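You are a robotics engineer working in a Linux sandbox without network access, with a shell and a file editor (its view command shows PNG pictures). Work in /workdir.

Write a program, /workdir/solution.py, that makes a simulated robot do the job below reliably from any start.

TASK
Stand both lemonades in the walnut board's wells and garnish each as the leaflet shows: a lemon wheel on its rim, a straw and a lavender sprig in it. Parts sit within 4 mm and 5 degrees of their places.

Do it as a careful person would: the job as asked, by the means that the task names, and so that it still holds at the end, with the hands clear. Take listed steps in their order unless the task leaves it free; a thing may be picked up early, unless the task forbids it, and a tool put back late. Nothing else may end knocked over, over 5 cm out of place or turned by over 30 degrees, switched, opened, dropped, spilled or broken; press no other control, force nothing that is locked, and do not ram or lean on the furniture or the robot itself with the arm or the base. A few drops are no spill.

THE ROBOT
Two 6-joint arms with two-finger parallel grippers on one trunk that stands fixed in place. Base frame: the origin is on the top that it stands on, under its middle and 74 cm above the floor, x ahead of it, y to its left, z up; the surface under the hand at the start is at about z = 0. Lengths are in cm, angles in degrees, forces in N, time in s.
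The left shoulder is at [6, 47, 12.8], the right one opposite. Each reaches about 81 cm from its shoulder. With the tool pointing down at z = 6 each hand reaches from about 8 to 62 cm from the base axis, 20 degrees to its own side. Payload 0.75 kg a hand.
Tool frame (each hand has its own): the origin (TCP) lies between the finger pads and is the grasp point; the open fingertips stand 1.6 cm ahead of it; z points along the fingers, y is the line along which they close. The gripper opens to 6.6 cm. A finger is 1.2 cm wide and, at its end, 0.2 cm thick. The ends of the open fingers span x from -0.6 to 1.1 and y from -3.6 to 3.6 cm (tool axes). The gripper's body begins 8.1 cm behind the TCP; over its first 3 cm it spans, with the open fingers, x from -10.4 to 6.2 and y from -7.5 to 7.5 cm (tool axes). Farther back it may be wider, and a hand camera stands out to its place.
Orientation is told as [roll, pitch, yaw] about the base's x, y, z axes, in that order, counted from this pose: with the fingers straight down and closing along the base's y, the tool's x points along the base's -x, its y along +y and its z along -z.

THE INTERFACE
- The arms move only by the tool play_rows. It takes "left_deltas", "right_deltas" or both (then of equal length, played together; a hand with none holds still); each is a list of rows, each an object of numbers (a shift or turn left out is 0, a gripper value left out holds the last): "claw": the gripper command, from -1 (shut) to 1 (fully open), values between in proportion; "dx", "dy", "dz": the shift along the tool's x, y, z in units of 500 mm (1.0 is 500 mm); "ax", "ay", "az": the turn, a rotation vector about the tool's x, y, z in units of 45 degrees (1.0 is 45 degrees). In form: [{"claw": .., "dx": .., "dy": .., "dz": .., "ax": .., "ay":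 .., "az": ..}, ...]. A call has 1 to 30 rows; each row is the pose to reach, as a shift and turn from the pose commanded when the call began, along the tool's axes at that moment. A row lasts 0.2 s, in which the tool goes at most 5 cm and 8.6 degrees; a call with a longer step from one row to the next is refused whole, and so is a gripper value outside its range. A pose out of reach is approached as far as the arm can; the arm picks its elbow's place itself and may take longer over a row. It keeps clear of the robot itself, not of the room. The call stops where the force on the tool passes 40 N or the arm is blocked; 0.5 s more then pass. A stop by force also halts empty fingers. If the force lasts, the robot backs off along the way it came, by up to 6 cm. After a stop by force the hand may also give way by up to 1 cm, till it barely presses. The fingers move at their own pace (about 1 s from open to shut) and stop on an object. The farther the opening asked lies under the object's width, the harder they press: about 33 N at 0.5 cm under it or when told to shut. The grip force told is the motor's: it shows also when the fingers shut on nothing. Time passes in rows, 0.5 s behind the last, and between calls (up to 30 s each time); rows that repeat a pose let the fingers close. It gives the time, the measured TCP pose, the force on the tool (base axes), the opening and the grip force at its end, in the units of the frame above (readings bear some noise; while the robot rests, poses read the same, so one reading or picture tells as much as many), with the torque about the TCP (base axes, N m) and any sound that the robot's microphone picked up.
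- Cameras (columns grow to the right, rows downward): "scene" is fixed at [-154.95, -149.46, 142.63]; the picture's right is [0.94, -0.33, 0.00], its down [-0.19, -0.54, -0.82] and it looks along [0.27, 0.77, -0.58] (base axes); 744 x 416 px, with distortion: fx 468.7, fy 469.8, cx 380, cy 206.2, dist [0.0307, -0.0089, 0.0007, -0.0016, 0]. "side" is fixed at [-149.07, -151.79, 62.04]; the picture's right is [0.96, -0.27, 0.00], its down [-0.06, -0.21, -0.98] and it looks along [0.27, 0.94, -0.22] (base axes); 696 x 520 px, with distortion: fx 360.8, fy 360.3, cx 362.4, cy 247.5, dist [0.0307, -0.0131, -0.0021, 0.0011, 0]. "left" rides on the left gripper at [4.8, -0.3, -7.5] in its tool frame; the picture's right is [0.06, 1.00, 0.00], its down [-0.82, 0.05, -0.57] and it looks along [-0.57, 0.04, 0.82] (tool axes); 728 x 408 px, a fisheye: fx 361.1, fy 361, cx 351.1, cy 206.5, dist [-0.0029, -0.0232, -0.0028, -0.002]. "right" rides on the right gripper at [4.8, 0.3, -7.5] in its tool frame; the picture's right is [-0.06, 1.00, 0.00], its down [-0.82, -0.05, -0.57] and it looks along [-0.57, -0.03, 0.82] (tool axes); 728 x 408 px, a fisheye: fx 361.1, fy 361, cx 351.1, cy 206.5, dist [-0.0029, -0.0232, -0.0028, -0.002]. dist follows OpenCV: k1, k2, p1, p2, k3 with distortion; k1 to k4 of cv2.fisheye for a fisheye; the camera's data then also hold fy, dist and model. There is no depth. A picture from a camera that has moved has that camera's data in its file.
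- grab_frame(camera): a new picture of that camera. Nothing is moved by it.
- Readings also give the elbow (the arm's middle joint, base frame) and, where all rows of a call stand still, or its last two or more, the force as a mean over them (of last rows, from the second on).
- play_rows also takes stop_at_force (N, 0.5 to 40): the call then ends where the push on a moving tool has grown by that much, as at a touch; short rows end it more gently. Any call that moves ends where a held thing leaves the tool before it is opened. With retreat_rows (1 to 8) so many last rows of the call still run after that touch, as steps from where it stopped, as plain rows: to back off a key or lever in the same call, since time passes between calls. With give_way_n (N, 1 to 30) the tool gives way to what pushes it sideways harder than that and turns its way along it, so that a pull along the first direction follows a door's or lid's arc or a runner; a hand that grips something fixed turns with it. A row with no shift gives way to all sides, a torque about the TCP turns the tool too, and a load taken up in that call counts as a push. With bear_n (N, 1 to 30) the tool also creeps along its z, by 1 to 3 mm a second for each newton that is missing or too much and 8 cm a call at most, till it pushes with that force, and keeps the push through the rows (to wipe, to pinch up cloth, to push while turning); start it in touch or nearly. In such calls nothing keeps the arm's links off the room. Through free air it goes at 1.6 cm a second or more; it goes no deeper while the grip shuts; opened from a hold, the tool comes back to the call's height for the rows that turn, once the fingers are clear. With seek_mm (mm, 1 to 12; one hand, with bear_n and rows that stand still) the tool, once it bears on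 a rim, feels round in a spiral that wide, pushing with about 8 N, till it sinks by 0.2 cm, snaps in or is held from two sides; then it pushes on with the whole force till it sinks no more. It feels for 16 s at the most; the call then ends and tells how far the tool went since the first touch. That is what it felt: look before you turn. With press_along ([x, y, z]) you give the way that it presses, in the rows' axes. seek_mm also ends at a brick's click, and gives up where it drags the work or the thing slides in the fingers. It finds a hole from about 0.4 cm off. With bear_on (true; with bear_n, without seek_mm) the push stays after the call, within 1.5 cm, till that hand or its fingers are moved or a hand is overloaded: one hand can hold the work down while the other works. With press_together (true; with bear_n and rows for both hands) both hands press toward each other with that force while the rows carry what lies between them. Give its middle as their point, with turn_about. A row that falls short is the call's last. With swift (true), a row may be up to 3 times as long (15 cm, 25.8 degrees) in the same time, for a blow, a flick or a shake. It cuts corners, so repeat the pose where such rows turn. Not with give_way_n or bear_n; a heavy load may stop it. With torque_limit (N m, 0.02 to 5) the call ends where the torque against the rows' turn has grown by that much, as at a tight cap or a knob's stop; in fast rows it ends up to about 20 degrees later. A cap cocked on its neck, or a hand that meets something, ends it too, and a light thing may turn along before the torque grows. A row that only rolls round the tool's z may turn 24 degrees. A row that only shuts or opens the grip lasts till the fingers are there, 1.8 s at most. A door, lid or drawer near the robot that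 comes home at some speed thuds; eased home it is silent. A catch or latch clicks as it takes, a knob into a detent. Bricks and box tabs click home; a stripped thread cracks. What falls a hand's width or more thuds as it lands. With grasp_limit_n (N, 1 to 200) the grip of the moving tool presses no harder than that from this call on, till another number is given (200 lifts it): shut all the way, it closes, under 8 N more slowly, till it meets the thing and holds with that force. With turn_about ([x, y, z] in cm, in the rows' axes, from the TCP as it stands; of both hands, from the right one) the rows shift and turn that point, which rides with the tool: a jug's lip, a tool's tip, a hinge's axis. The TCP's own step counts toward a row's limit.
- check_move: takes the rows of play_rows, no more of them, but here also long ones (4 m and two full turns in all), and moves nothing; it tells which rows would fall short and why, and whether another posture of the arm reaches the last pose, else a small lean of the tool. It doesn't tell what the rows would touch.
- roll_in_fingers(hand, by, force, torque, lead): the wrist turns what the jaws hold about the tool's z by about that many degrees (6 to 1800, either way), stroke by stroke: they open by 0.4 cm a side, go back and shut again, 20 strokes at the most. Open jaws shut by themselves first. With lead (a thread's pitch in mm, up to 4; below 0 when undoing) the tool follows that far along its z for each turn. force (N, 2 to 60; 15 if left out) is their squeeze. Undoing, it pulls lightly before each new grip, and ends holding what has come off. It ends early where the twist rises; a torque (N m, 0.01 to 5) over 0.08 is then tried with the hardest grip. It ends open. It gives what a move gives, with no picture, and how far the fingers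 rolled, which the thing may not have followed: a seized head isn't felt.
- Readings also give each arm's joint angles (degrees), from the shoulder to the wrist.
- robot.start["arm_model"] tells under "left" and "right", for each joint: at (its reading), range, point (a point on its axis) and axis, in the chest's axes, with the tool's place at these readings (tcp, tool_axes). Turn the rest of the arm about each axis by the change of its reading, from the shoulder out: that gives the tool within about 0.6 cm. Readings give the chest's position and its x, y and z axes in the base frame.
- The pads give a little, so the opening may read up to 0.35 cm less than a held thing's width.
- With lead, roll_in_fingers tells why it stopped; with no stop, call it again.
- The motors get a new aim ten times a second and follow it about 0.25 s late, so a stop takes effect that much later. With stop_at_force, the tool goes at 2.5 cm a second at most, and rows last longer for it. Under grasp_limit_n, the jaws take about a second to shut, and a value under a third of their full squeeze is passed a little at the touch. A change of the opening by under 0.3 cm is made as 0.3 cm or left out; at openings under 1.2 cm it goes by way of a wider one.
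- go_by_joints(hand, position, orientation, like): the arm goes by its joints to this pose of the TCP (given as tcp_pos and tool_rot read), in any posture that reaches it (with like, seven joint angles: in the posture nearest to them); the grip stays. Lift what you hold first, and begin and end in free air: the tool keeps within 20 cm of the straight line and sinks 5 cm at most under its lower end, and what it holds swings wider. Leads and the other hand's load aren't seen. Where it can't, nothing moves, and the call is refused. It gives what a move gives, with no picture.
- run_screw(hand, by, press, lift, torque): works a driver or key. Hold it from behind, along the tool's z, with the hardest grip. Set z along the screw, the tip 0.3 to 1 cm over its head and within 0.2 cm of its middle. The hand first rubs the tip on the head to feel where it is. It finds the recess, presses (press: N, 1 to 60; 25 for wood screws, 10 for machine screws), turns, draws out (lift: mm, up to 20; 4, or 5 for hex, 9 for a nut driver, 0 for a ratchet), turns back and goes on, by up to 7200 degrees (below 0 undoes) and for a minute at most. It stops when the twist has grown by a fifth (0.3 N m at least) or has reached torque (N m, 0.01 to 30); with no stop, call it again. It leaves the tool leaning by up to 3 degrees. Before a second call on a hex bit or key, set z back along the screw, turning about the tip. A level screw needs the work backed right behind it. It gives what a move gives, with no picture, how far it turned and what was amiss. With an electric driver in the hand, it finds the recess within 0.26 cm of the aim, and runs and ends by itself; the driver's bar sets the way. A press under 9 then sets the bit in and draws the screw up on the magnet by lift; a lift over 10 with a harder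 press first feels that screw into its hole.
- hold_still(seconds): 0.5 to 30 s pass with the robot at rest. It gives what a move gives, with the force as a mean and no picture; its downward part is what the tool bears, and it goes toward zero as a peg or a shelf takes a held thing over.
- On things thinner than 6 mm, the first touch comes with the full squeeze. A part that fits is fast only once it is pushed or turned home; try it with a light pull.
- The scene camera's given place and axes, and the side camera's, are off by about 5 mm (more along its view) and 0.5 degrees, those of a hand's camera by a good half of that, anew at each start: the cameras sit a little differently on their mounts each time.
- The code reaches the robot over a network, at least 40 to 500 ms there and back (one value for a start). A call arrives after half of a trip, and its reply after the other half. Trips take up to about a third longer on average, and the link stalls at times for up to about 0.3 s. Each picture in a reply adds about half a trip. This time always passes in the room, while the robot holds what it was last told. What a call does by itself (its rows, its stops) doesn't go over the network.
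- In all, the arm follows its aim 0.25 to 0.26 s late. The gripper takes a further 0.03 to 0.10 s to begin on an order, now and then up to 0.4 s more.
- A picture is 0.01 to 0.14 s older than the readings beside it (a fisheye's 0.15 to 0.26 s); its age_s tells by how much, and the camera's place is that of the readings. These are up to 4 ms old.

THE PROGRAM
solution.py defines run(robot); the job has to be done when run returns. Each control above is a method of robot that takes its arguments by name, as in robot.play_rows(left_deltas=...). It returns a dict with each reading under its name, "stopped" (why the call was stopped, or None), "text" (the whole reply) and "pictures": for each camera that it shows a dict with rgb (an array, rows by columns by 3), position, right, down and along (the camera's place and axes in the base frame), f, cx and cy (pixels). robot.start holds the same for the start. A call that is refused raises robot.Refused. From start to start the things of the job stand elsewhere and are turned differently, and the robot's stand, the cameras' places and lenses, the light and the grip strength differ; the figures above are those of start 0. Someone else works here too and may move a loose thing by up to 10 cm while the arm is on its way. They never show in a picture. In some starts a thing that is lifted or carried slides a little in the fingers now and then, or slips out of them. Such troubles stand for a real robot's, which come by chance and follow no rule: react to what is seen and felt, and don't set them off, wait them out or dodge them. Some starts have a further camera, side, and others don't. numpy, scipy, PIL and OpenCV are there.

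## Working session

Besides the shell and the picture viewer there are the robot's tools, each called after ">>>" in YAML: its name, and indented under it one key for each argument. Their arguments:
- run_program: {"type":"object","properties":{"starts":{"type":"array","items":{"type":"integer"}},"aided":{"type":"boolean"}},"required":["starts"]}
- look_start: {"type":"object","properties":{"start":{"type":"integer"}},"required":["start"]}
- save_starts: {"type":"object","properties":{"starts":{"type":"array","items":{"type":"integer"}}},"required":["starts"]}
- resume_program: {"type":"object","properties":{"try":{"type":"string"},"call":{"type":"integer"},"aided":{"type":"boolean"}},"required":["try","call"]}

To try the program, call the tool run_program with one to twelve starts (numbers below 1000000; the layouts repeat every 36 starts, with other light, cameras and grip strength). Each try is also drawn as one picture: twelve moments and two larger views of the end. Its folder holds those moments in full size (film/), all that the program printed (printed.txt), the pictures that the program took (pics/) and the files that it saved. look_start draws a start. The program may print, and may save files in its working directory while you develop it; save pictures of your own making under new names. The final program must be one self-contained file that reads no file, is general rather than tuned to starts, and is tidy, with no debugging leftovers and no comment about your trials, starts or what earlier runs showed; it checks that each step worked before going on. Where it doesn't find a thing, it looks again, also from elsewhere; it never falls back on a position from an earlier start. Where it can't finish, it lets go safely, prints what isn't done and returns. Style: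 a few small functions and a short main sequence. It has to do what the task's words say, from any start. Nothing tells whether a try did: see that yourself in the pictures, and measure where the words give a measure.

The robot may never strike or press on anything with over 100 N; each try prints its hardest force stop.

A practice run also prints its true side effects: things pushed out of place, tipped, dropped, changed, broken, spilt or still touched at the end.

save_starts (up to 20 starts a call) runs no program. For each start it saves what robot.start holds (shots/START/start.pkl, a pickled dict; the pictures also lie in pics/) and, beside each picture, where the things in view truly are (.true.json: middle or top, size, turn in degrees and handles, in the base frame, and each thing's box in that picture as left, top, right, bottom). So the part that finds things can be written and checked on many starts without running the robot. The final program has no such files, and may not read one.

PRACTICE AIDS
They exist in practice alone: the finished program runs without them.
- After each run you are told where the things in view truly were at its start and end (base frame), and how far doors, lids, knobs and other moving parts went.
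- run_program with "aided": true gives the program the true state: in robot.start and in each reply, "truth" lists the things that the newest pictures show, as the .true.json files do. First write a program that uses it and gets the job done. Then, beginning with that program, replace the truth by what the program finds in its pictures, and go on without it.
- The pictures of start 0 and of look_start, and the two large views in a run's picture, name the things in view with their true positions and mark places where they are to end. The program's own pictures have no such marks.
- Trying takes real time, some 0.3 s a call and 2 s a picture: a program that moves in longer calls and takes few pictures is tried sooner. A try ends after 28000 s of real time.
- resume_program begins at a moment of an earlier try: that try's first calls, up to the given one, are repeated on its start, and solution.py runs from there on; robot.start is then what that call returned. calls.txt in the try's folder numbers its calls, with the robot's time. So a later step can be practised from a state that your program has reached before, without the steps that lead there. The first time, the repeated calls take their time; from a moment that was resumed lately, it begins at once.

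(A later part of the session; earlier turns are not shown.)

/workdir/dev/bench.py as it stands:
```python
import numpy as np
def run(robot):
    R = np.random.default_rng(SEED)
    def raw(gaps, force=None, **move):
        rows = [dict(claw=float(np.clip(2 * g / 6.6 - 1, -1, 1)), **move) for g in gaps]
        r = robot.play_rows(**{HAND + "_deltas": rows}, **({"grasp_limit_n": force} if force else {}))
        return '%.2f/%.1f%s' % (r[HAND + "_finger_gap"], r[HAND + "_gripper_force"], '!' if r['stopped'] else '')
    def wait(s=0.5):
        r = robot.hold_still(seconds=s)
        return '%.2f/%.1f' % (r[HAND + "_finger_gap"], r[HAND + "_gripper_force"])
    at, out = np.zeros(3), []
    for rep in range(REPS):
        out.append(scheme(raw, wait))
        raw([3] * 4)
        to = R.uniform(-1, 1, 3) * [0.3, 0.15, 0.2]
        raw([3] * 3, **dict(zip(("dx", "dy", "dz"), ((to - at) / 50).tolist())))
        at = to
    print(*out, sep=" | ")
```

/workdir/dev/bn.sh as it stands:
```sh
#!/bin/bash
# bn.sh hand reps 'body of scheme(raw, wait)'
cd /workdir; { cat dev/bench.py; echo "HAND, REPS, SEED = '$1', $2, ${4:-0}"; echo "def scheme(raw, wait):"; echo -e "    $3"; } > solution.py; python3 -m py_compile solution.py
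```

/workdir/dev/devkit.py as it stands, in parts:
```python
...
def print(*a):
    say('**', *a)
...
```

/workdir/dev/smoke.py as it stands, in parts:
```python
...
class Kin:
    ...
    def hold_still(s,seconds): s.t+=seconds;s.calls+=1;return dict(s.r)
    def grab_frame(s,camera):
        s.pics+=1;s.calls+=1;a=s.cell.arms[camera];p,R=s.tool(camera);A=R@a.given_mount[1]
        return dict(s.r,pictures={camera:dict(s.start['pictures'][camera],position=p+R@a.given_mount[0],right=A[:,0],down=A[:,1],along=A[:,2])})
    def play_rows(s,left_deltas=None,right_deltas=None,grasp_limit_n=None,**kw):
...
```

```bash
cd /workdir; cat > solution.py <<'EOF'
def run(robot):
    print(robot.hold_still(seconds=1)["text"])
EOF
```

```text
(no output)
```

>>> resume_program:
  try: "048_start40"
  call: 831

```text
start 40: the program ran to its end; ended at 1558 s after 1 calls; force stops 0; side effects: none; picture: runs/052_start40/film.png
truly, at the start (base frame, cm): walnut serving board middle [16.5, 2.7, 0.9], turned -104.0 degrees; slim lemonade glass middle [13.7, 22.0, 7.5], turned -62.0 degrees; slit lemon wheel middle [10.4, -20.9, 3.2], turned 3.0 degrees; copper straw middle [24.1, -21.2, 10.6], turned -84.0 degrees; cut lavender sprig middle [28.0, 18.3, 11.2], turned -88.0 degrees; slim lemonade glass middle [2.0, 30.1, 7.5], turned -107.0 degrees; slit lemon wheel middle [10.7, -26.5, 3.2], turned 3.0 degrees; copper straw middle [24.7, -26.7, 10.6], turned -84.0 degrees; cut lavender sprig middle [37.5, 23.4, 11.2], turned -56.0 degrees; leaflet middle [44.3, -8.6, 13.3], turned -97.0 degrees; white bud vase middle [27.2, 20.8, 3.5], turned -87.0 degrees; white bud vase middle [35.3, 24.7, 3.5], turned -54.0 degrees; bamboo straw holder middle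 [24.4, -24.0, 2.5], turned -84.0 degrees; steel garnish dish middle [13.9, -23.6, 1.8], turned -87.0 degrees
truly, at the end (base frame, cm): walnut serving board middle [16.5, 2.7, 0.9], turned -104.0 degrees; slim lemonade glass middle [15.1, -3.0, 8.3], turned -65.0 degrees; slit lemon wheel middle [18.4, 11.2, 15.4], turned 76.0 degrees; copper straw middle [15.8, -2.7, 12.0], turned -67.0 degrees; cut lavender sprig middle [14.3, -2.1, 13.5], turned -55.0 degrees; slim lemonade glass middle [17.8, 8.5, 8.3], turned -38.0 degrees; slit lemon wheel middle [14.5, -5.7, 15.4], turned 76.0 degrees; copper straw middle [18.1, 7.9, 12.0], turned -56.0 degrees; cut lavender sprig middle [37.6, 23.5, 11.2], turned -57.0 degrees; white bud vase middle [35.3, 24.7, 3.5], turned -54.0 degrees; white bud vase middle [27.2, 20.8, 3.5], turned -87.0 degrees; leaflet middle [44.3, -8.6, 13.3], turned -97.0 degrees; bamboo straw holder middle [24.4, -24.0, 2.5], turned -84.0 degrees; steel garnish dish middle [13.9, -23.6, 1.8], turned -87.0 degrees
time_s: 1557.9
left_tcp_pos: [40.7, 21.51, 21.34]
left_tool_rot: [9.9, -32.2, -18.2]
left_ft_force: [-0.5, 0.2, -1.5]
left_mean force: [-0.67, 1.06, -0.96]
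left_wrist_torque: [-0.06, -0.03, -0.01]
left_finger_gap: 2.99
left_gripper_force: 0.1
left_joint angles: [47.1, -1.5, 0.0, 101.0, -28.0, 59.4, 41.7]
left_elbow: [9.51, 43.2, 42.9]
right_tcp_pos: [19.44, -38.04, 32.89]
right_tool_rot: [-3.5, -9.6, 55.0]
right_ft_force: [-0.6, -0.4, -0.3]
right_mean force: [0.2, 0.2, 0.05]
right_wrist_torque: [0.01, 0.01, 0.0]
right_finger_gap: 6.55
right_gripper_force: 0.1
right_joint angles: [33.3, -39.5, 0.0, 104.3, 0.3, 105.1, -21.3]
right_elbow: [-6.09, -55.0, 39.71]
chest position: [0.02, 0.0, 12.81]
chest axes: [[1.0, 0.0, 0.0], [0.0, 1.0, 0.0], [0.0, 0.0, 1.0]]
```

```bash
cd /workdir; cat > solution.py <<'EOF'
import numpy as np
def run(robot):
    T = [0]
    def fmt(r):
        dt, T[0] = r["time_s"] - T[0], r["time_s"]
        return '%.2f/%.1f[%.2f]%.1fs' % (r["left_finger_gap"], r["left_gripper_force"], r["right_finger_gap"], dt)
    def raw(gaps, force=None, **move):
        rows = [dict(claw=float(np.clip(2 * g / 6.6 - 1, -1, 1)), **move) for g in gaps]
        return fmt(robot.play_rows(left_deltas=rows, right_deltas=rows, **({"grasp_limit_n": force} if force else {})))
    raw([3] * 4, 200)
    for name, way in (("from+.6", lambda g: [g + 0.6]), ("from+.32", lambda g: [g + 0.9, g + 0.32]), ("from3", lambda g: [3])):
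        for g in (1.2, 1.1, 1.05, 1.0, 0.95, 0.9, 0.85, 0.8):
            out = []
            for rep in range(3):
                for w in way(g):
                    first = raw([w])
                out.append(first.split('/')[0] + '>' + raw([g]) + ' ' + fmt(robot.hold_still(seconds=0.8))[:-4])
            print(name, g, *out, sep=' | ')
EOF
```

```text
(no output)
```

>>> resume_program:
  try: "048_start40"
  call: 831

```text
start 40: the program ran to its end; ended at 1908 s after 241 calls; force stops 0; side effects: gn sprig2 is still touched; picture: runs/053_start40/film.png
truly, at the start (base frame, cm): walnut serving board middle [16.5, 2.7, 0.9], turned -104.0 degrees; slim lemonade glass middle [13.7, 22.0, 7.5], turned -62.0 degrees; slit lemon wheel middle [10.4, -20.9, 3.2], turned 3.0 degrees; copper straw middle [24.1, -21.2, 10.6], turned -84.0 degrees; cut lavender sprig middle [28.0, 18.3, 11.2], turned -88.0 degrees; slim lemonade glass middle [2.0, 30.1, 7.5], turned -107.0 degrees; slit lemon wheel middle [10.7, -26.5, 3.2], turned 3.0 degrees; copper straw middle [24.7, -26.7, 10.6], turned -84.0 degrees; cut lavender sprig middle [37.5, 23.4, 11.2], turned -56.0 degrees; leaflet middle [44.3, -8.6, 13.3], turned -97.0 degrees; white bud vase middle [27.2, 20.8, 3.5], turned -87.0 degrees; white bud vase middle [35.3, 24.7, 3.5], turned -54.0 degrees; bamboo straw holder middle [24.4, -24.0, 2.5], turned -84.0 degrees; steel garnish dish middle [13.9, -23.6, 1.8], turned -87.0 degrees
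truly, at the end (base frame, cm): walnut serving board middle [16.5, 2.7, 0.9], turned -104.0 degrees; slim lemonade glass middle [15.1, -3.0, 8.3], turned -65.0 degrees; slit lemon wheel middle [18.4, 11.2, 15.4], turned 76.0 degrees; cut lavender sprig middle [14.3, -2.1, 13.5], turned -55.0 degrees; slim lemonade glass middle [17.8, 8.5, 8.3], turned -38.0 degrees; slit lemon wheel middle [14.5, -5.7, 15.4], turned 76.0 degrees; copper straw middle [18.1, 7.9, 12.0], turned -56.0 degrees; cut lavender sprig middle [37.3, 23.2, 11.1], turned -83.0 degrees; white bud vase middle [35.2, 24.7, 3.5], turned -54.0 degrees; white bud vase middle [27.2, 20.8, 3.5], turned -87.0 degrees; leaflet middle [44.3, -8.6, 13.3], turned -97.0 degrees; bamboo straw holder middle [24.4, -24.0, 2.5], turned -84.0 degrees; steel garnish dish middle [13.9, -23.6, 1.8], turned -87.0 degrees
.90]
from+.6 | 0.85 | 1.42>0.84/15.0[0.78]1.4s 0.90/3.4[0.78] | 1.42>0.84/15.7[0.78]1.3s 0.84/15.1[0.78] | 1.45>1.16/1.5[0.75]1.3s 0.93/4.7[0.75]
from+.6 | 0.8 | 1.42>0.84/15.1[0.72]1.5s 0.84/15.3[0.72] | 1.45>0.84/14.8[0.84]1.4s 0.84/14.3[0.84] | 1.45>0.84/14.8[0.90]1.0s 0.84/14.7[0.90]
from+.32 | 1.2 | 1.54>1.16/0.2[1.19]1.6s 1.16/0.0[1.19] | 1.54>1.16/0.1[1.19]1.1s 1.16/0.0[1.19] | 1.54>1.16/0.0[1.19]1.6s 1.16/0.0[1.19]
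from+.32 | 1.1 | 1.45>1.04/0.1[1.10]1.1s 1.04/0.1[1.10] | 1.45>1.04/0.0[1.10]1.5s 1.04/0.1[1.10] | 1.45>1.04/0.0[1.10]1.5s 1.04/0.2[1.10]
from+.32 | 1.05 | 1.36>1.04/0.1[1.10]1.1s 1.04/0.0[1.10] | 1.36>1.04/0.0[1.10]1.0s 1.04/0.0[1.10] | 1.36>1.04/0.1[1.10]1.6s 1.04/0.0[1.10]
from+.32 | 1.0 | 1.36>0.96/1.9[0.99]1.1s 0.96/1.9[0.99] | 1.36>0.96/2.1[0.99]1.6s 0.96/1.7[0.99] | 1.28>0.99/1.3[0.96]1.0s 0.99/1.5[0.96]
from+.32 | 0.95 | 1.28>1.25/0.1[0.93]1.6s 0.96/1.9[0.93] | 1.25>0.96/1.9[0.87]1.5s 0.96/2.1[0.87] | 1.25>0.96/1.9[0.93]1.6s 0.96/1.7[0.93]
from+.32 | 0.9 | 1.28>1.22/0.4[0.84]1.5s 0.93/17.6[0.84] | 1.25>1.25/0.1[0.87]1.8s 0.93/2.8[0.87] | 1.22>0.93/2.7[0.93]1.1s 0.93/2.6[0.93]
from+.32 | 0.85 | 1.13>1.25/0.1[0.81]1.9s 0.81/16.5[0.81] | 1.13>1.25/0.4[0.78]1.7s 0.84/15.8[0.78] | 1.13>0.84/13.5[0.87]1.6s 0.84/15.3[0.87]
from+.32 | 0.8 | 1.13>0.84/13.1[0.75]1.5s 0.84/13.2[0.75] | 1.13>0.84/14.6[0.81]1.6s 0.84/14.7[0.81] | 1.13>0.84/13.3[0.75]1.7s 0.84/13.2[0.75]
from3 | 1.2 | 3.04>1.25/0.1[1.16]1.4s 1.25/0.0[1.16] | 3.04>1.25/0.0[1.16]1.2s 1.25/0.0[1.16] | 3.04>1.25/0.1[1.16]1.2s 1.25/0.0[1.16]
from3 | 1.1 | 3.04>1.16/0.1[1.04]1.3s 1.16/0.1[1.04] | 3.04>1.16/0.0[1.04]1.2s 1.16/0.0[1.04] | 3.04>1.16/0.1[1.04]1.2s 1.16/0.1[1.04]
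from3 | 1.05 | 3.04>1.04/0.3[1.04]1.4s 1.04/0.3[1.04] | 2.96>1.04/0.1[1.04]1.4s 1.04/0.0[1.04] | 2.96>1.04/0.1[1.04]1.3s 1.04/0.1[1.04]
from3 | 1.0 | 2.96>0.96/1.5[0.90]1.5s 0.96/1.9[0.90] | 2.96>0.96/1.5[1.01]1.3s 0.96/1.6[1.01] | 2.96>0.99/1.5[1.01]1.4s 0.99/1.3[1.01]
from3 | 0.95 | 2.99>0.99/2.7[1.01]2.2s 0.96/1.8[1.01] | 3.04>0.96/1.9[1.01]1.2s 0.96/1.6[1.01] | 2.96>0.96/2.0[1.01]1.2s 0.96/1.8[1.01]
from3 | 0.9 | 2.96>0.93/2.7[0.81]2.1s 0.93/2.5[0.81] | 3.02>0.93/2.7[0.84]1.4s 0.93/2.8[0.84] | 3.02>0.93/2.8[0.87]1.4s 0.93/2.6[0.87]
from3 | 0.85 | 3.02>0.84/13.8[0.93]1.4s 1.22/0.0[0.93] | 3.02>0.84/15.2[0.84]1.6s 0.81/18.7[0.84] | 3.02>0.84/14.7[0.90]1.6s 0.96/3.4[0.90]
from3 | 0.8 | 3.02>0.84/15.1[0.78]1.6s 0.84/14.9[0.78] | 3.02>0.84/13.6[0.75]1.2s 0.84/14.0[0.75] | 3.04>0.81/14.2[0.72]1.2s 0.84/14.7[0.72]
```

```bash
cd /workdir; head -7 runs/053_start40/printed.txt | cut -c1-200; sed -i 's/\[0.3, 0.15, 0.2\]/[0.3, 0.3, 0.2]/' dev/bench.py; dev/bn.sh left 24 'raw([1.3]*4); return raw([0.75]*8, 200) + " " + wait()'
```

```text
from+.6 | 1.2 | 1.80>1.19/0.1[1.16]1.5s 1.19/0.1[1.16] | 1.80>1.19/0.0[1.16]1.2s 1.19/0.0[1.16] | 1.80>1.19/0.1[1.16]1.2s 1.19/0.1[1.16]
from+.6 | 1.1 | 1.71>1.10/0.4[1.07]1.3s 1.10/0.3[1.07] | 1.71>1.13/0.1[1.07]1.4s 1.13/0.2[1.07] | 1.71>1.13/0.2[1.07]5.9s 1.13/0.2[1.07]
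from+.6 | 1.05 | 1.62>1.07/1.7[1.07]1.1s 1.07/1.8[1.07] | 1.65>0.84/21.1[1.07]1.5s 1.04/0.1[1.07] | 1.65>1.04/0.3[1.07]1.2s 1.04/0.4[1.07]
from+.6 | 1.0 | 1.65>1.04/0.0[0.93]5.9s 1.04/0.0[0.93] | 1.54>1.04/0.1[1.04]1.2s 1.04/0.1[1.04] | 1.54>1.04/0.1[1.04]1.2s 1.04/0.1[1.04]
from+.6 | 0.95 | 1.54>0.96/1.6[0.87]1.3s 0.96/2.0[0.87] | 1.57>0.99/1.8[0.90]1.2s 0.99/2.0[0.90] | 1.57>0.96/2.1[1.01]2.0s 0.96/2.1[1.01]
from+.6 | 0.9 | 1.45>0.84/14.3[0.81]1.3s 1.25/0.0[0.81] | 1.54>0.90/5.1[0.84]1.4s 1.25/0.1[0.84] | 1.48>0.96/2.9[0.90]2.0s 0.93/2.8[0.90]
from+.6 | 0.85 | 1.42>0.84/15.0[0.78]1.4s 0.90/3.4[0.78] | 1.42>0.84/15.7[0.78]1.3s 0.84/15.1[0.78] | 1.45>1.16/1.5[0.75]1.3s 0.93/4.7[0.75]
```

>>> resume_program:
  try: "048_start40"
  call: 831

```text
start 40: the program ran to its end; ended at 1781 s after 120 calls; force stops 0; side effects: gn sprig2 broken; picture: runs/054_start40/film.png
truly, at the start (base frame, cm): walnut serving board middle [16.5, 2.7, 0.9], turned -104.0 degrees; slim lemonade glass middle [13.7, 22.0, 7.5], turned -62.0 degrees; slit lemon wheel middle [10.4, -20.9, 3.2], turned 3.0 degrees; copper straw middle [24.1, -21.2, 10.6], turned -84.0 degrees; cut lavender sprig middle [28.0, 18.3, 11.2], turned -88.0 degrees; slim lemonade glass middle [2.0, 30.1, 7.5], turned -107.0 degrees; slit lemon wheel middle [10.7, -26.5, 3.2], turned 3.0 degrees; copper straw middle [24.7, -26.7, 10.6], turned -84.0 degrees; cut lavender sprig middle [37.5, 23.4, 11.2], turned -56.0 degrees; leaflet middle [44.3, -8.6, 13.3], turned -97.0 degrees; white bud vase middle [27.2, 20.8, 3.5], turned -87.0 degrees; white bud vase middle [35.3, 24.7, 3.5], turned -54.0 degrees; bamboo straw holder middle [24.4, -24.0, 2.5], turned -84.0 degrees; steel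 garnish dish middle [13.9, -23.6, 1.8], turned -87.0 degrees
truly, at the end (base frame, cm): walnut serving board middle [16.5, 2.7, 0.9], turned -104.0 degrees; slim lemonade glass middle [15.1, -3.0, 8.3], turned -65.0 degrees; slit lemon wheel middle [18.4, 11.2, 15.4], turned 76.0 degrees; copper straw middle [15.8, -2.7, 12.0], turned -67.0 degrees; cut lavender sprig middle [14.3, -2.1, 13.5], turned -55.0 degrees; slim lemonade glass middle [17.8, 8.5, 8.3], turned -38.0 degrees; slit lemon wheel middle [14.5, -5.7, 15.4], turned 76.0 degrees; copper straw middle [18.1, 7.9, 12.0], turned -56.0 degrees; cut lavender sprig middle [37.6, 23.6, 11.1], turned -67.0 degrees; white bud vase middle [35.2, 24.8, 3.5], turned -55.0 degrees; white bud vase middle [27.2, 20.8, 3.5], turned -87.0 degrees; leaflet middle [44.3, -8.6, 13.3], turned -97.0 degrees; bamboo straw holder middle [24.4, -24.0, 2.5], turned -84.0 degrees; steel garnish dish middle [13.9, -23.6, 1.8], turned -87.0 degrees
0.87/16.4 0.87/16.0 | 0.84/16.8 0.84/17.6 | 0.84/12.6 0.84/12.3 | 0.84/17.2 0.84/16.7 | 0.84/16.0 0.84/16.0 | 0.81/17.3 0.81/17.1 | 0.81/17.2 0.81/16.9 | 0.78/17.9 0.78/17.7 | 0.78/18.3 0.78/18.3 | 0.78/17.7 0.78/17.6 | 0.81/17.8 0.81/17.6 | 0.81/17.6 0.81/17.9 | 0.78/17.7 0.78/17.4 | 0.78/18.2 0.78/18.2 | 0.78/16.7 0.78/17.1 | 0.81/17.3 0.81/17.5 | 0.78/17.3 0.78/17.1 | 0.81/16.7 0.78/16.5 | 0.78/17.6 0.78/18.2 | 0.78/17.0 0.78/17.1 | 0.78/17.0 0.78/17.1 | 0.78/18.1 0.78/17.9 | 0.78/17.5 0.78/17.6 | 0.78/17.3 0.78/17.7
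```

```bash
cd /workdir; dev/bn.sh left 1 'return raw([0.75]) + " " + wait(3)'
```

```text
(no output)
```

>>> resume_program:
  try: "048_start40"
  call: 831

```text
start 40: the program ran to its end; ended at 1565 s after 4 calls; force stops 0; side effects: gn sprig2 broken; picture: runs/055_start40/film.png
truly, at the start (base frame, cm): walnut serving board middle [16.5, 2.7, 0.9], turned -104.0 degrees; slim lemonade glass middle [13.7, 22.0, 7.5], turned -62.0 degrees; slit lemon wheel middle [10.4, -20.9, 3.2], turned 3.0 degrees; copper straw middle [24.1, -21.2, 10.6], turned -84.0 degrees; cut lavender sprig middle [28.0, 18.3, 11.2], turned -88.0 degrees; slim lemonade glass middle [2.0, 30.1, 7.5], turned -107.0 degrees; slit lemon wheel middle [10.7, -26.5, 3.2], turned 3.0 degrees; copper straw middle [24.7, -26.7, 10.6], turned -84.0 degrees; cut lavender sprig middle [37.5, 23.4, 11.2], turned -56.0 degrees; leaflet middle [44.3, -8.6, 13.3], turned -97.0 degrees; white bud vase middle [27.2, 20.8, 3.5], turned -87.0 degrees; white bud vase middle [35.3, 24.7, 3.5], turned -54.0 degrees; bamboo straw holder middle [24.4, -24.0, 2.5], turned -84.0 degrees; steel garnish dish middle [13.9, -23.6, 1.8], turned -87.0 degrees
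truly, at the end (base frame, cm): walnut serving board middle [16.5, 2.7, 0.9], turned -104.0 degrees; slim lemonade glass middle [15.1, -3.0, 8.3], turned -65.0 degrees; slit lemon wheel middle [18.4, 11.2, 15.4], turned 76.0 degrees; copper straw middle [15.8, -2.7, 12.0], turned -67.0 degrees; cut lavender sprig middle [14.3, -2.1, 13.5], turned -55.0 degrees; slim lemonade glass middle [17.8, 8.5, 8.3], turned -38.0 degrees; slit lemon wheel middle [14.5, -5.7, 15.4], turned 76.0 degrees; copper straw middle [18.1, 7.9, 12.0], turned -56.0 degrees; cut lavender sprig middle [37.6, 23.4, 11.1], turned -57.0 degrees; white bud vase middle [35.3, 24.7, 3.5], turned -54.0 degrees; white bud vase middle [27.2, 20.8, 3.5], turned -87.0 degrees; leaflet middle [44.3, -8.6, 13.3], turned -97.0 degrees; bamboo straw holder middle [24.4, -24.0, 2.5], turned -84.0 degrees; steel garnish dish middle [13.9, -23.6, 1.8], turned -87.0 degrees
0.90/15.6 0.87/14.4
```

```bash
cd /workdir; dev/bn.sh left 1 'return raw([0.8]*8) + " " + wait(10)'
```

```text
(no output)
```

>>> resume_program:
  try: "048_start40"
  call: 831

```text
start 40: the program ran to its end; ended at 1573 s after 4 calls; force stops 0; side effects: gn sprig2 broken; picture: runs/056_start40/film.png
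truly, at the start (base frame, cm): walnut serving board middle [16.5, 2.7, 0.9], turned -104.0 degrees; slim lemonade glass middle [13.7, 22.0, 7.5], turned -62.0 degrees; slit lemon wheel middle [10.4, -20.9, 3.2], turned 3.0 degrees; copper straw middle [24.1, -21.2, 10.6], turned -84.0 degrees; cut lavender sprig middle [28.0, 18.3, 11.2], turned -88.0 degrees; slim lemonade glass middle [2.0, 30.1, 7.5], turned -107.0 degrees; slit lemon wheel middle [10.7, -26.5, 3.2], turned 3.0 degrees; copper straw middle [24.7, -26.7, 10.6], turned -84.0 degrees; cut lavender sprig middle [37.5, 23.4, 11.2], turned -56.0 degrees; leaflet middle [44.3, -8.6, 13.3], turned -97.0 degrees; white bud vase middle [27.2, 20.8, 3.5], turned -87.0 degrees; white bud vase middle [35.3, 24.7, 3.5], turned -54.0 degrees; bamboo straw holder middle [24.4, -24.0, 2.5], turned -84.0 degrees; steel garnish dish middle [13.9, -23.6, 1.8], turned -87.0 degrees
truly, at the end (base frame, cm): walnut serving board middle [16.5, 2.7, 0.9], turned -104.0 degrees; slim lemonade glass middle [15.1, -3.0, 8.3], turned -65.0 degrees; slit lemon wheel middle [18.4, 11.2, 15.4], turned 76.0 degrees; copper straw middle [15.8, -2.7, 12.0], turned -67.0 degrees; cut lavender sprig middle [14.3, -2.1, 13.5], turned -55.0 degrees; slim lemonade glass middle [17.8, 8.5, 8.3], turned -38.0 degrees; slit lemon wheel middle [14.5, -5.7, 15.4], turned 76.0 degrees; copper straw middle [18.1, 7.9, 12.0], turned -56.0 degrees; cut lavender sprig middle [37.6, 23.5, 11.1], turned -58.0 degrees; white bud vase middle [35.3, 24.7, 3.5], turned -54.0 degrees; white bud vase middle [27.2, 20.8, 3.5], turned -87.0 degrees; leaflet middle [44.3, -8.6, 13.3], turned -97.0 degrees; bamboo straw holder middle [24.4, -24.0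, 2.5], turned -84.0 degrees; steel garnish dish middle [13.9, -23.6, 1.8], turned -87.0 degrees
0.87/12.9 0.87/12.2
```

```bash
cd /workdir; dev/bn.sh left 1 'return " ".join([raw([g]) for g in (1.8, 1.2, 1.7, 1.1, 1.6, 1.0, 1.55, 0.95, 3, 0.8)] + [wait(10)])'
```

```text
(no output)
```

>>> resume_program:
  try: "048_start40"
  call: 831

```text
start 40: the program ran to its end; ended at 1583 s after 13 calls; force stops 0; side effects: gn sprig2 broken; picture: runs/057_start40/film.png
truly, at the start (base frame, cm): walnut serving board middle [16.5, 2.7, 0.9], turned -104.0 degrees; slim lemonade glass middle [13.7, 22.0, 7.5], turned -62.0 degrees; slit lemon wheel middle [10.4, -20.9, 3.2], turned 3.0 degrees; copper straw middle [24.1, -21.2, 10.6], turned -84.0 degrees; cut lavender sprig middle [28.0, 18.3, 11.2], turned -88.0 degrees; slim lemonade glass middle [2.0, 30.1, 7.5], turned -107.0 degrees; slit lemon wheel middle [10.7, -26.5, 3.2], turned 3.0 degrees; copper straw middle [24.7, -26.7, 10.6], turned -84.0 degrees; cut lavender sprig middle [37.5, 23.4, 11.2], turned -56.0 degrees; leaflet middle [44.3, -8.6, 13.3], turned -97.0 degrees; white bud vase middle [27.2, 20.8, 3.5], turned -87.0 degrees; white bud vase middle [35.3, 24.7, 3.5], turned -54.0 degrees; bamboo straw holder middle [24.4, -24.0, 2.5], turned -84.0 degrees; steel garnish dish middle [13.9, -23.6, 1.8], turned -87.0 degrees
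truly, at the end (base frame, cm): walnut serving board middle [16.5, 2.7, 0.9], turned -104.0 degrees; slim lemonade glass middle [15.1, -3.0, 8.3], turned -65.0 degrees; slit lemon wheel middle [18.4, 11.2, 15.4], turned 76.0 degrees; copper straw middle [15.8, -2.7, 12.0], turned -67.0 degrees; cut lavender sprig middle [14.3, -2.1, 13.5], turned -55.0 degrees; slim lemonade glass middle [17.8, 8.5, 8.3], turned -38.0 degrees; slit lemon wheel middle [14.5, -5.7, 15.4], turned 76.0 degrees; copper straw middle [18.1, 7.9, 12.0], turned -56.0 degrees; cut lavender sprig middle [37.5, 23.4, 11.1], turned -60.0 degrees; white bud vase middle [35.3, 24.7, 3.5], turned -54.0 degrees; white bud vase middle [27.2, 20.8, 3.5], turned -87.0 degrees; leaflet middle [44.3, -8.6, 13.3], turned -97.0 degrees; bamboo straw holder middle [24.4, -24.0, 2.5], turned -84.0 degrees; steel garnish dish middle [13.9, -23.6, 1.8], turned -87.0 degrees
1.80/0.1 1.19/0.0 1.71/0.0 0.84/25.2 1.54/0.1 1.04/0.2 1.54/0.1 0.96/2.4 2.96/0.0 0.90/5.2 0.90/5.1
```

```bash
cd /workdir; dev/bn.sh left 1 'return " ".join([raw([g]) for g in (1.5, 0.95)] + [wait(10)])'
```

```text
(no output)
```

>>> resume_program:
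  try: "048_start40"
  call: 831

```text
start 40: the program ran to its end; ended at 1573 s after 5 calls; force stops 0; side effects: gn sprig2 broken; picture: runs/058_start40/film.png
truly, at the start (base frame, cm): walnut serving board middle [16.5, 2.7, 0.9], turned -104.0 degrees; slim lemonade glass middle [13.7, 22.0, 7.5], turned -62.0 degrees; slit lemon wheel middle [10.4, -20.9, 3.2], turned 3.0 degrees; copper straw middle [24.1, -21.2, 10.6], turned -84.0 degrees; cut lavender sprig middle [28.0, 18.3, 11.2], turned -88.0 degrees; slim lemonade glass middle [2.0, 30.1, 7.5], turned -107.0 degrees; slit lemon wheel middle [10.7, -26.5, 3.2], turned 3.0 degrees; copper straw middle [24.7, -26.7, 10.6], turned -84.0 degrees; cut lavender sprig middle [37.5, 23.4, 11.2], turned -56.0 degrees; leaflet middle [44.3, -8.6, 13.3], turned -97.0 degrees; white bud vase middle [27.2, 20.8, 3.5], turned -87.0 degrees; white bud vase middle [35.3, 24.7, 3.5], turned -54.0 degrees; bamboo straw holder middle [24.4, -24.0, 2.5], turned -84.0 degrees; steel garnish dish middle [13.9, -23.6, 1.8], turned -87.0 degrees
truly, at the end (base frame, cm): walnut serving board middle [16.5, 2.7, 0.9], turned -104.0 degrees; slim lemonade glass middle [15.1, -3.0, 8.3], turned -65.0 degrees; slit lemon wheel middle [18.4, 11.2, 15.4], turned 76.0 degrees; copper straw middle [15.8, -2.7, 12.0], turned -67.0 degrees; cut lavender sprig middle [14.3, -2.1, 13.5], turned -55.0 degrees; slim lemonade glass middle [17.8, 8.5, 8.3], turned -38.0 degrees; slit lemon wheel middle [14.5, -5.7, 15.4], turned 76.0 degrees; copper straw middle [18.1, 7.9, 12.0], turned -56.0 degrees; cut lavender sprig middle [37.5, 23.5, 11.1], turned -58.0 degrees; white bud vase middle [35.2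, 24.8, 3.5], turned -55.0 degrees; white bud vase middle [27.2, 20.8, 3.5], turned -87.0 degrees; leaflet middle [44.3, -8.6, 13.3], turned -97.0 degrees; bamboo straw holder middle [24.4, -24.0, 2.5], turned -84.0 degrees; steel garnish dish middle [13.9, -23.6, 1.8], turned -87.0 degrees
1.51/0.1 0.84/29.4! 0.84/29.1
```

```bash
cd /workdir; dev/bn.sh left 20 'return raw([0], 12) + " " + wait()'
```

```text
(no output)
```

>>> resume_program:
  try: "048_start40"
  call: 831

```text
start 40: the program ran to its end; ended at 1701 s after 80 calls; force stops 0; side effects: gn sprig2 broken; picture: runs/059_start40/film.png
truly, at the start (base frame, cm): walnut serving board middle [16.5, 2.7, 0.9], turned -104.0 degrees; slim lemonade glass middle [13.7, 22.0, 7.5], turned -62.0 degrees; slit lemon wheel middle [10.4, -20.9, 3.2], turned 3.0 degrees; copper straw middle [24.1, -21.2, 10.6], turned -84.0 degrees; cut lavender sprig middle [28.0, 18.3, 11.2], turned -88.0 degrees; slim lemonade glass middle [2.0, 30.1, 7.5], turned -107.0 degrees; slit lemon wheel middle [10.7, -26.5, 3.2], turned 3.0 degrees; copper straw middle [24.7, -26.7, 10.6], turned -84.0 degrees; cut lavender sprig middle [37.5, 23.4, 11.2], turned -56.0 degrees; leaflet middle [44.3, -8.6, 13.3], turned -97.0 degrees; white bud vase middle [27.2, 20.8, 3.5], turned -87.0 degrees; white bud vase middle [35.3, 24.7, 3.5], turned -54.0 degrees; bamboo straw holder middle [24.4, -24.0, 2.5], turned -84.0 degrees; steel garnish dish middle [13.9, -23.6, 1.8], turned -87.0 degrees
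truly, at the end (base frame, cm): walnut serving board middle [16.5, 2.7, 0.9], turned -104.0 degrees; slim lemonade glass middle [15.1, -3.0, 8.3], turned -65.0 degrees; slit lemon wheel middle [18.4, 11.2, 15.4], turned 76.0 degrees; copper straw middle [15.8, -2.7, 12.0], turned -67.0 degrees; cut lavender sprig middle [14.3, -2.1, 13.5], turned -55.0 degrees; slim lemonade glass middle [17.8, 8.5, 8.3], turned -38.0 degrees; slit lemon wheel middle [14.5, -5.7, 15.4], turned 76.0 degrees; copper straw middle [18.1, 7.9, 12.0], turned -56.0 degrees; cut lavender sprig middle [37.4, 23.3, 11.1], turned 125.0 degrees; white bud vase middle [35.3, 24.8, 3.5], turned -55.0 degrees; white bud vase middle [27.2, 20.8, 3.5], turned -87.0 degrees; leaflet middle [44.3, -8.6, 13.3], turned -97.0 degrees; bamboo straw holder middle [24.4, -24.0, 2.5], turned -84.0 degrees; steel garnish dish middle [13.9, -23.6, 1.8], turned -87.0 degrees
0.90/10.8 0.90/10.9 | 0.87/13.5 0.87/12.7 | 0.84/14.0 0.84/14.1 | 0.87/12.5 0.87/12.1 | 0.87/17.5 0.84/16.3 | 0.87/10.6 0.87/10.9 | 0.81/16.7 0.81/16.6 | 0.81/16.8 0.81/16.7 | 0.81/16.6 0.81/16.7 | 0.81/16.3 0.81/15.3 | 0.87/12.9 0.87/13.0 | 0.84/18.3 0.84/18.5 | 0.84/13.0 0.84/12.5 | 0.84/14.6 0.84/14.9 | 0.81/15.9 0.81/15.2 | 0.84/13.6 0.84/14.2 | 0.81/22.6 0.81/22.6 | 0.84/15.9 0.84/15.6 | 0.84/15.5 0.84/15.0 | 0.87/9.3 0.87/9.9
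```

```bash
cd /workdir; cp old/final_A.py solution.py; ls runs | tail -4
```

```text
056_start40
057_start40
058_start40
059_start40
```

```bash
cd /workdir; cat > solution.py <<'EOF'
import numpy as np, cv2
def run(robot):
    def raw(gaps, force=None, **move):
        rows = [dict(claw=float(np.clip(2 * g / 6.6 - 1, -1, 1)), **move) for g in gaps]
        return robot.play_rows(left_deltas=rows, **({"grasp_limit_n": force} if force else {}))
    ims = []
    def see():
        robot.hold_still(seconds=0.5); r = robot.grab_frame(camera="left"); ims.append(r["pictures"]["left"]["rgb"][10:260, 270:450][::-1, ::-1, ::-1])
        print(list(r), [t for t in r.get("truth", []) if "sprig" in str(t)][-1:])
    see(); raw([1.3]); see()
    r = raw([0.75]); print(r["text"]); print([k for k in r if "left" not in k and "right" not in k]); see(); raw([3]); see()
    cv2.imwrite("/tmp/v.png", cv2.resize(np.hstack(ims), None, fx=2, fy=2, interpolation=cv2.INTER_CUBIC)); cv2.imwrite("v.png", cv2.resize(np.hstack(ims), None, fx=2, fy=2, interpolation=cv2.INTER_CUBIC))
EOF
```

```text
(no output)
```

>>> resume_program:
  try: "048_start40"
  call: 831
  aided: true

```text
start 40: the program ran to its end; ended at 1568 s after 11 calls; force stops 0; side effects: gn sprig2 broken; picture: runs/060_start40/film.png
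truly, at the start (base frame, cm): walnut serving board middle [16.5, 2.7, 0.9], turned -104.0 degrees; slim lemonade glass middle [13.7, 22.0, 7.5], turned -62.0 degrees; slit lemon wheel middle [10.4, -20.9, 3.2], turned 3.0 degrees; copper straw middle [24.1, -21.2, 10.6], turned -84.0 degrees; cut lavender sprig middle [28.0, 18.3, 11.2], turned -88.0 degrees; slim lemonade glass middle [2.0, 30.1, 7.5], turned -107.0 degrees; slit lemon wheel middle [10.7, -26.5, 3.2], turned 3.0 degrees; copper straw middle [24.7, -26.7, 10.6], turned -84.0 degrees; cut lavender sprig middle [37.5, 23.4, 11.2], turned -56.0 degrees; leaflet middle [44.3, -8.6, 13.3], turned -97.0 degrees; white bud vase middle [27.2, 20.8, 3.5], turned -87.0 degrees; white bud vase middle [35.3, 24.7, 3.5], turned -54.0 degrees; bamboo straw holder middle [24.4, -24.0, 2.5], turned -84.0 degrees; steel garnish dish middle [13.9, -23.6, 1.8], turned -87.0 degrees
truly, at the end (base frame, cm): walnut serving board middle [16.5, 2.7, 0.9], turned -104.0 degrees; slim lemonade glass middle [15.1, -3.0, 8.3], turned -65.0 degrees; slit lemon wheel middle [18.4, 11.2, 15.4], turned 76.0 degrees; copper straw middle [15.8, -2.7, 12.0], turned -67.0 degrees; cut lavender sprig middle [14.3, -2.1, 13.5], turned -55.0 degrees; slim lemonade glass middle [17.8, 8.5, 8.3], turned -38.0 degrees; slit lemon wheel middle [14.5, -5.7, 15.4], turned 76.0 degrees; copper straw middle [18.1, 7.9, 12.0], turned -56.0 degrees; cut lavender sprig middle [37.6, 23.5, 11.2], turned -59.0 degrees; white bud vase middle [35.3, 24.7, 3.5], turned -54.0 degrees; white bud vase middle [27.2, 20.8, 3.5], turned -87.0 degrees; leaflet middle [44.3, -8.6, 13.3], turned -97.0 degrees; bamboo straw holder middle [24.4, -24.0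, 2.5], turned -84.0 degrees; steel garnish dish middle [13.9, -23.6, 1.8], turned -87.0 degrees
['stopped', 'text', 'taken', 'truth', 'pictures'] [{'name': 'cut lavender sprig', 'centre': [37.6, 23.5, 11.2], 'size': [1.2, 1.2, 23.0], 'yaw': -57.0, 'tilt': 24, 'foot_top_z': [0.3, 22.1]}]
['stopped', 'text', 'taken', 'truth', 'pictures'] [{'name': 'cut lavender sprig', 'centre': [37.6, 23.5, 11.2], 'size': [1.2, 1.2, 23.0], 'yaw': -57.0, 'tilt': 24, 'foot_top_z': [0.3, 22.1]}]
time_s: 1562.4
left_tcp_pos: [40.68, 21.5, 21.36]
left_tool_rot: [9.8, -32.2, -18.0]
left_ft_force: [-1.2, 2.2, -0.2]
left_mean force: [-0.97, 1.25, -0.02]
left_wrist_torque: [-0.11, 0.0, -0.05]
left_finger_gap: 0.84
left_gripper_force: 17.0
left_joint angles: [47.1, -1.5, 0.0, 100.9, -27.9, 59.5, 41.8]
left_elbow: [9.51, 43.2, 42.9]
right_tcp_pos: [19.44, -38.04, 32.89]
right_tool_rot: [-3.5, -9.6, 55.0]
right_ft_force: [0.1, -0.5, -0.2]
right_mean force: [-0.12, 0.01, 0.14]
right_wrist_torque: [0.02, -0.03, 0.07]
right_finger_gap: 6.55
right_gripper_force: 0.0
right_joint angles: [33.3, -39.5, 0.0, 104.3, 0.3, 105.1, -21.3]
right_elbow: [-6.09, -55.0, 39.71]
left joints allow a turn about the tool's z of: [210.0, -130.0]
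chest position: [0.02, 0.0, 12.81]
chest axes: [[1.0, 0.0, 0.0], [0.0, 1.0, 0.0], [0.0, 0.0, 1.0]]
['stopped', 'text', 'time_s', 'chest position', 'chest axes', 'truth', 'pictures']
['stopped', 'text', 'taken', 'truth', 'pictures'] [{'name': 'cut lavender sprig', 'centre': [37.5, 23.5, 11.2], 'size': [1.2, 1.2, 23.0], 'yaw': -58.0, 'tilt': 23, 'foot_top_z': [0.3, 22.1]}]
['stopped', 'text', 'taken', 'truth', 'pictures'] [{'name': 'cut lavender sprig', 'centre': [37.6, 23.5, 11.2], 'size': [1.2, 1.2, 23.0], 'yaw': -59.0, 'tilt': 24, 'foot_top_z': [0.3, 22.0]}]
```

```bash
cd /workdir; cp old/final_A.py solution.py; ls runs/060_start40; cp runs/060_start40/v.png /tmp/v.png
```

```text
calls.txt
film
film.png
pics
printed.txt
solution.py
v.png
```

View /tmp/v.png

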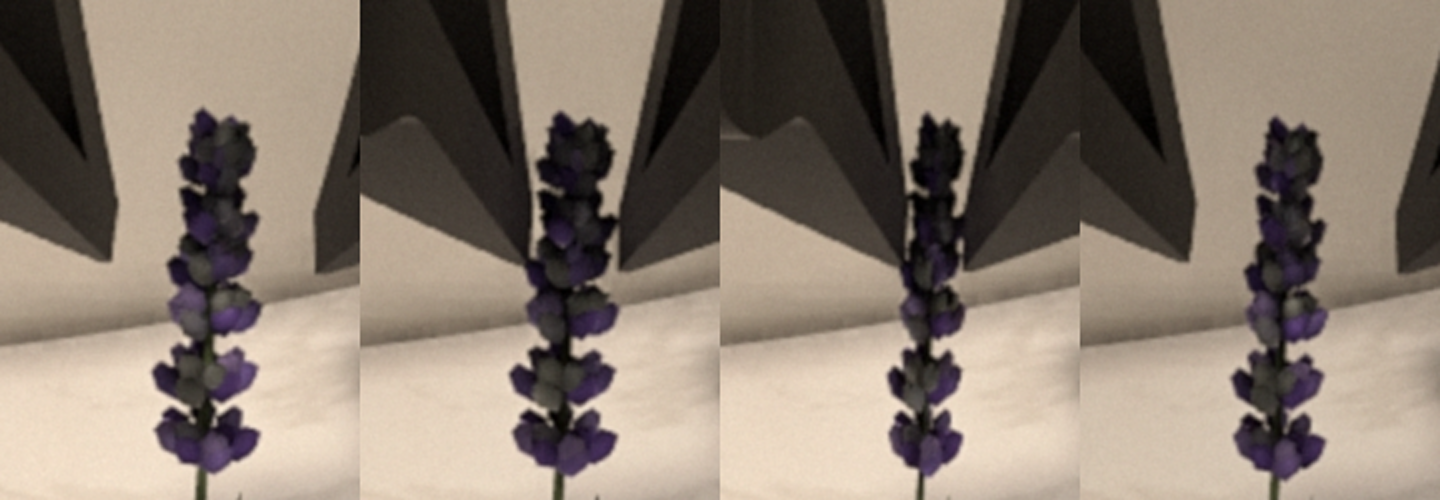

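```bash
cd /workdir; cat > dev/heads.py <<'EOF'
# for each try: the left-hand pictures around each sprig grip (before; first one after), cropped at the fingertips
import cv2,numpy as np,glob,sys
def bloom(im):
    c=im[40:200,335:385].astype(float); return ((c[...,0]>c[...,1]*1.25)&(c[...,2]>c[...,1]*1.05)&(c[...,0]>c[...,2]*1.02)).mean()
rows=[]
for run in sys.argv[1:]:
    fs=sorted((f for f in glob.glob(f'/workdir/runs/{run}/pics/*_left.png') if not f.split('/')[-1].startswith('000')),key=lambda f:int(f.split('/')[-1].split('_')[0]))
    ims=[cv2.imread(f) for f in fs]
    def shut(im):
        g=im[215:250].mean(2); return (g[:,305:325].mean()<60) and (g[:,385:405].mean()<60)
    tiles=[]
    for i in range(1,len(ims)):
        if shut(ims[i]) and not shut(ims[i-1]) and bloom(ims[i])>0.03:
            for j in (i-1,i):
                t=ims[j][10:230,305:410][::-1,::-1].copy(); cv2.putText(t,run[-2:]+':'+fs[j].split('/')[-1].split('_')[0],(2,12),0,0.4,(0,255,255),1); tiles.append(t)
    rows+=tiles[:4]
n=12;rows+=[0*rows[0]]*(-len(rows)%n)
cv2.imwrite('/tmp/v.png',cv2.resize(np.vstack([np.hstack(rows[i:i+n]) for i in range(0,len(rows),n)]),None,fx=1.3,fy=1.3,interpolation=cv2.INTER_CUBIC))
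EOF
python3 dev/heads.py $(cd runs; ls -d 048_*)
```

```text
(no output)
```

View /tmp/v.png

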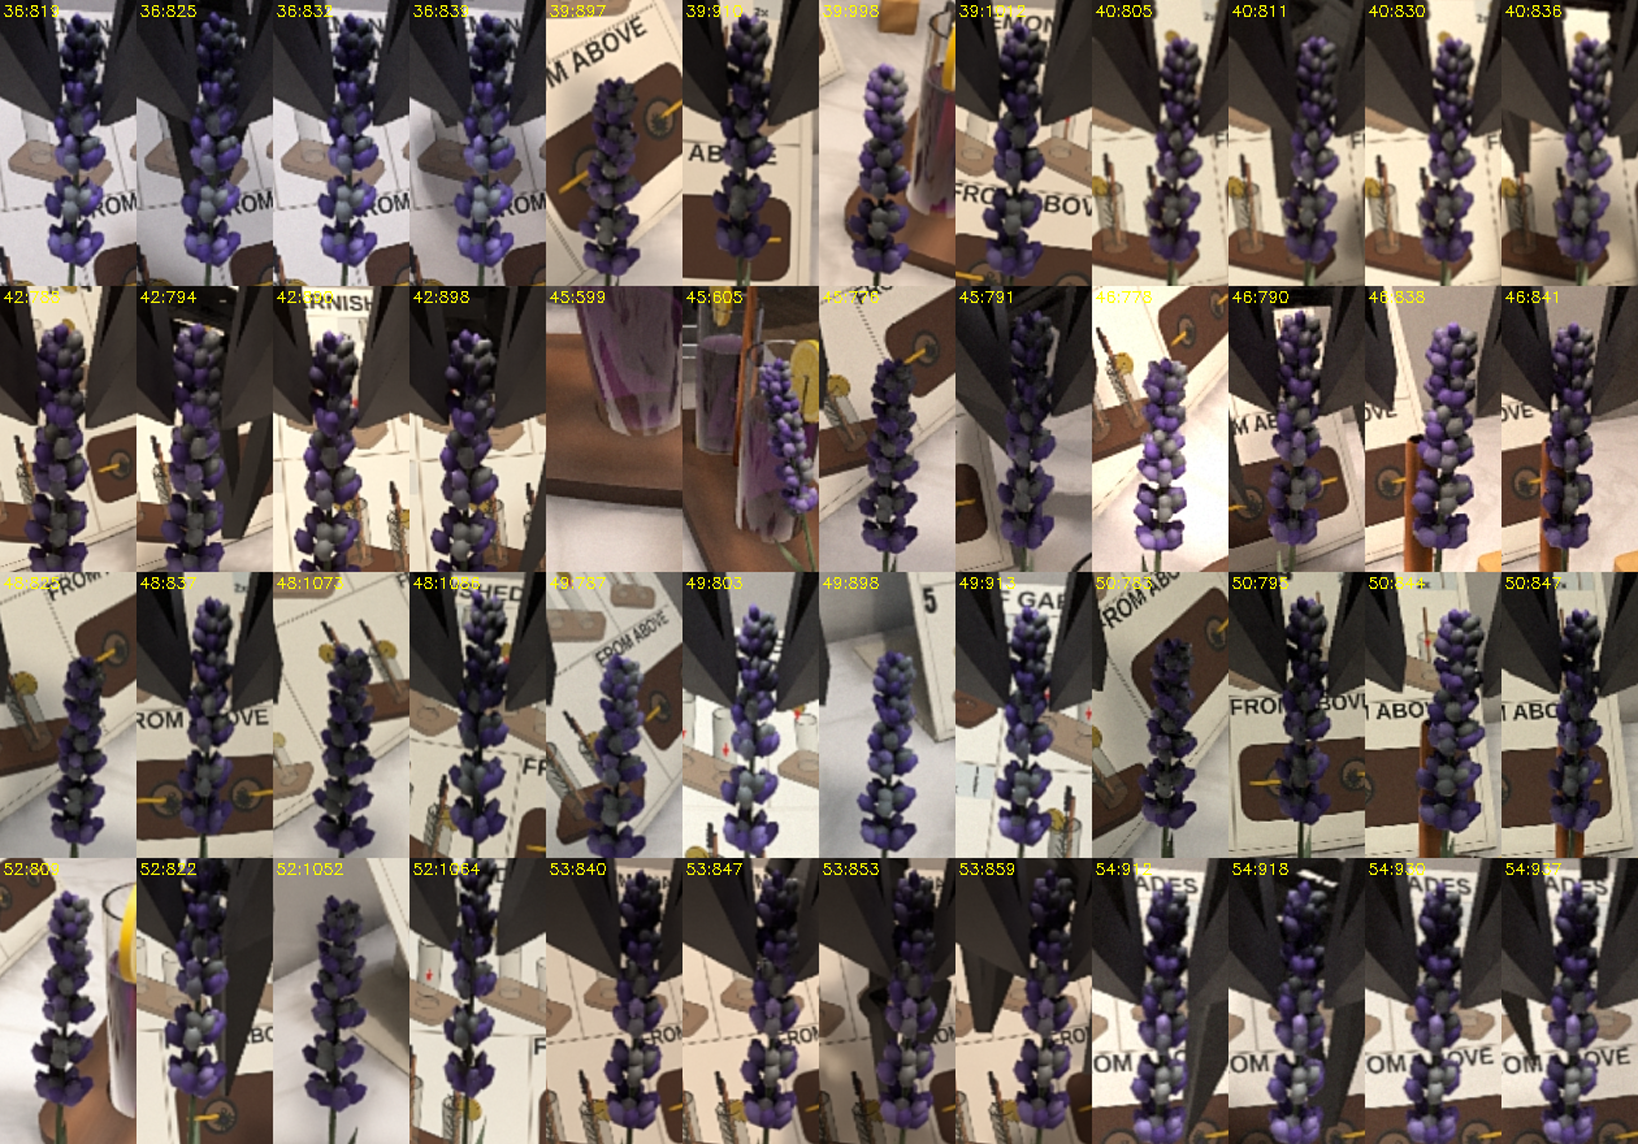

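```bash
cd /workdir; cat > dev/bench2.py <<'EOF'
import numpy as np, cv2
def run(robot):
    def raw(gaps, force=None, **move):
        rows = [dict(claw=float(np.clip(2 * g / 6.6 - 1, -1, 1)), **move) for g in gaps]
        r = robot.play_rows(left_deltas=rows, **({"grasp_limit_n": force} if force else {}))
        return '%.2f/%.1f%s' % (r["left_finger_gap"], r["left_gripper_force"], '!' if r['stopped'] else '')
    ims = []
    def see():
        r = robot.hold_still(seconds=0.5); im = robot.grab_frame(camera="left")["pictures"]["left"]["rgb"]
        ims.append(im[0:260, 300:420][::-1, ::-1, ::-1])
        c = im[:, 305:415].astype(float); dark = np.clip((150 - c[..., 1]) / 50, 0, 1); w = dark.sum(1)
        top = np.flatnonzero(w[:140] > 18)[0]
        return '%.2f/%.1f w%.1f' % (r["left_finger_gap"], r["left_gripper_force"], w[top:top + 45].mean())
    at = [np.zeros(3)]
    def go(*to):
        to = np.array(to, float); raw([3] * 4, **dict(zip(("dx", "dy", "dz"), ((to - at[0]) / 50).tolist()))); at[0] = to
    script(raw, see, go)
    n = 12; ims += [0 * ims[0]] * (-len(ims) % n)
    cv2.imwrite("v.png", np.vstack([np.hstack(ims[i:i + n]) for i in range(0, len(ims), n)]))
EOF
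cat dev/bench2.py - > solution.py <<'EOF'
def script(raw, see, go):
    for dz in (1.2, 0.8, 0.4, 0):
        go(0, 0, dz)
        a = see(); b = raw([0.75] * 4, 200); c = see(); raw([3]); print(dz, a, '|', b, c, '|', see())
EOF
```

```text
(no output)
```

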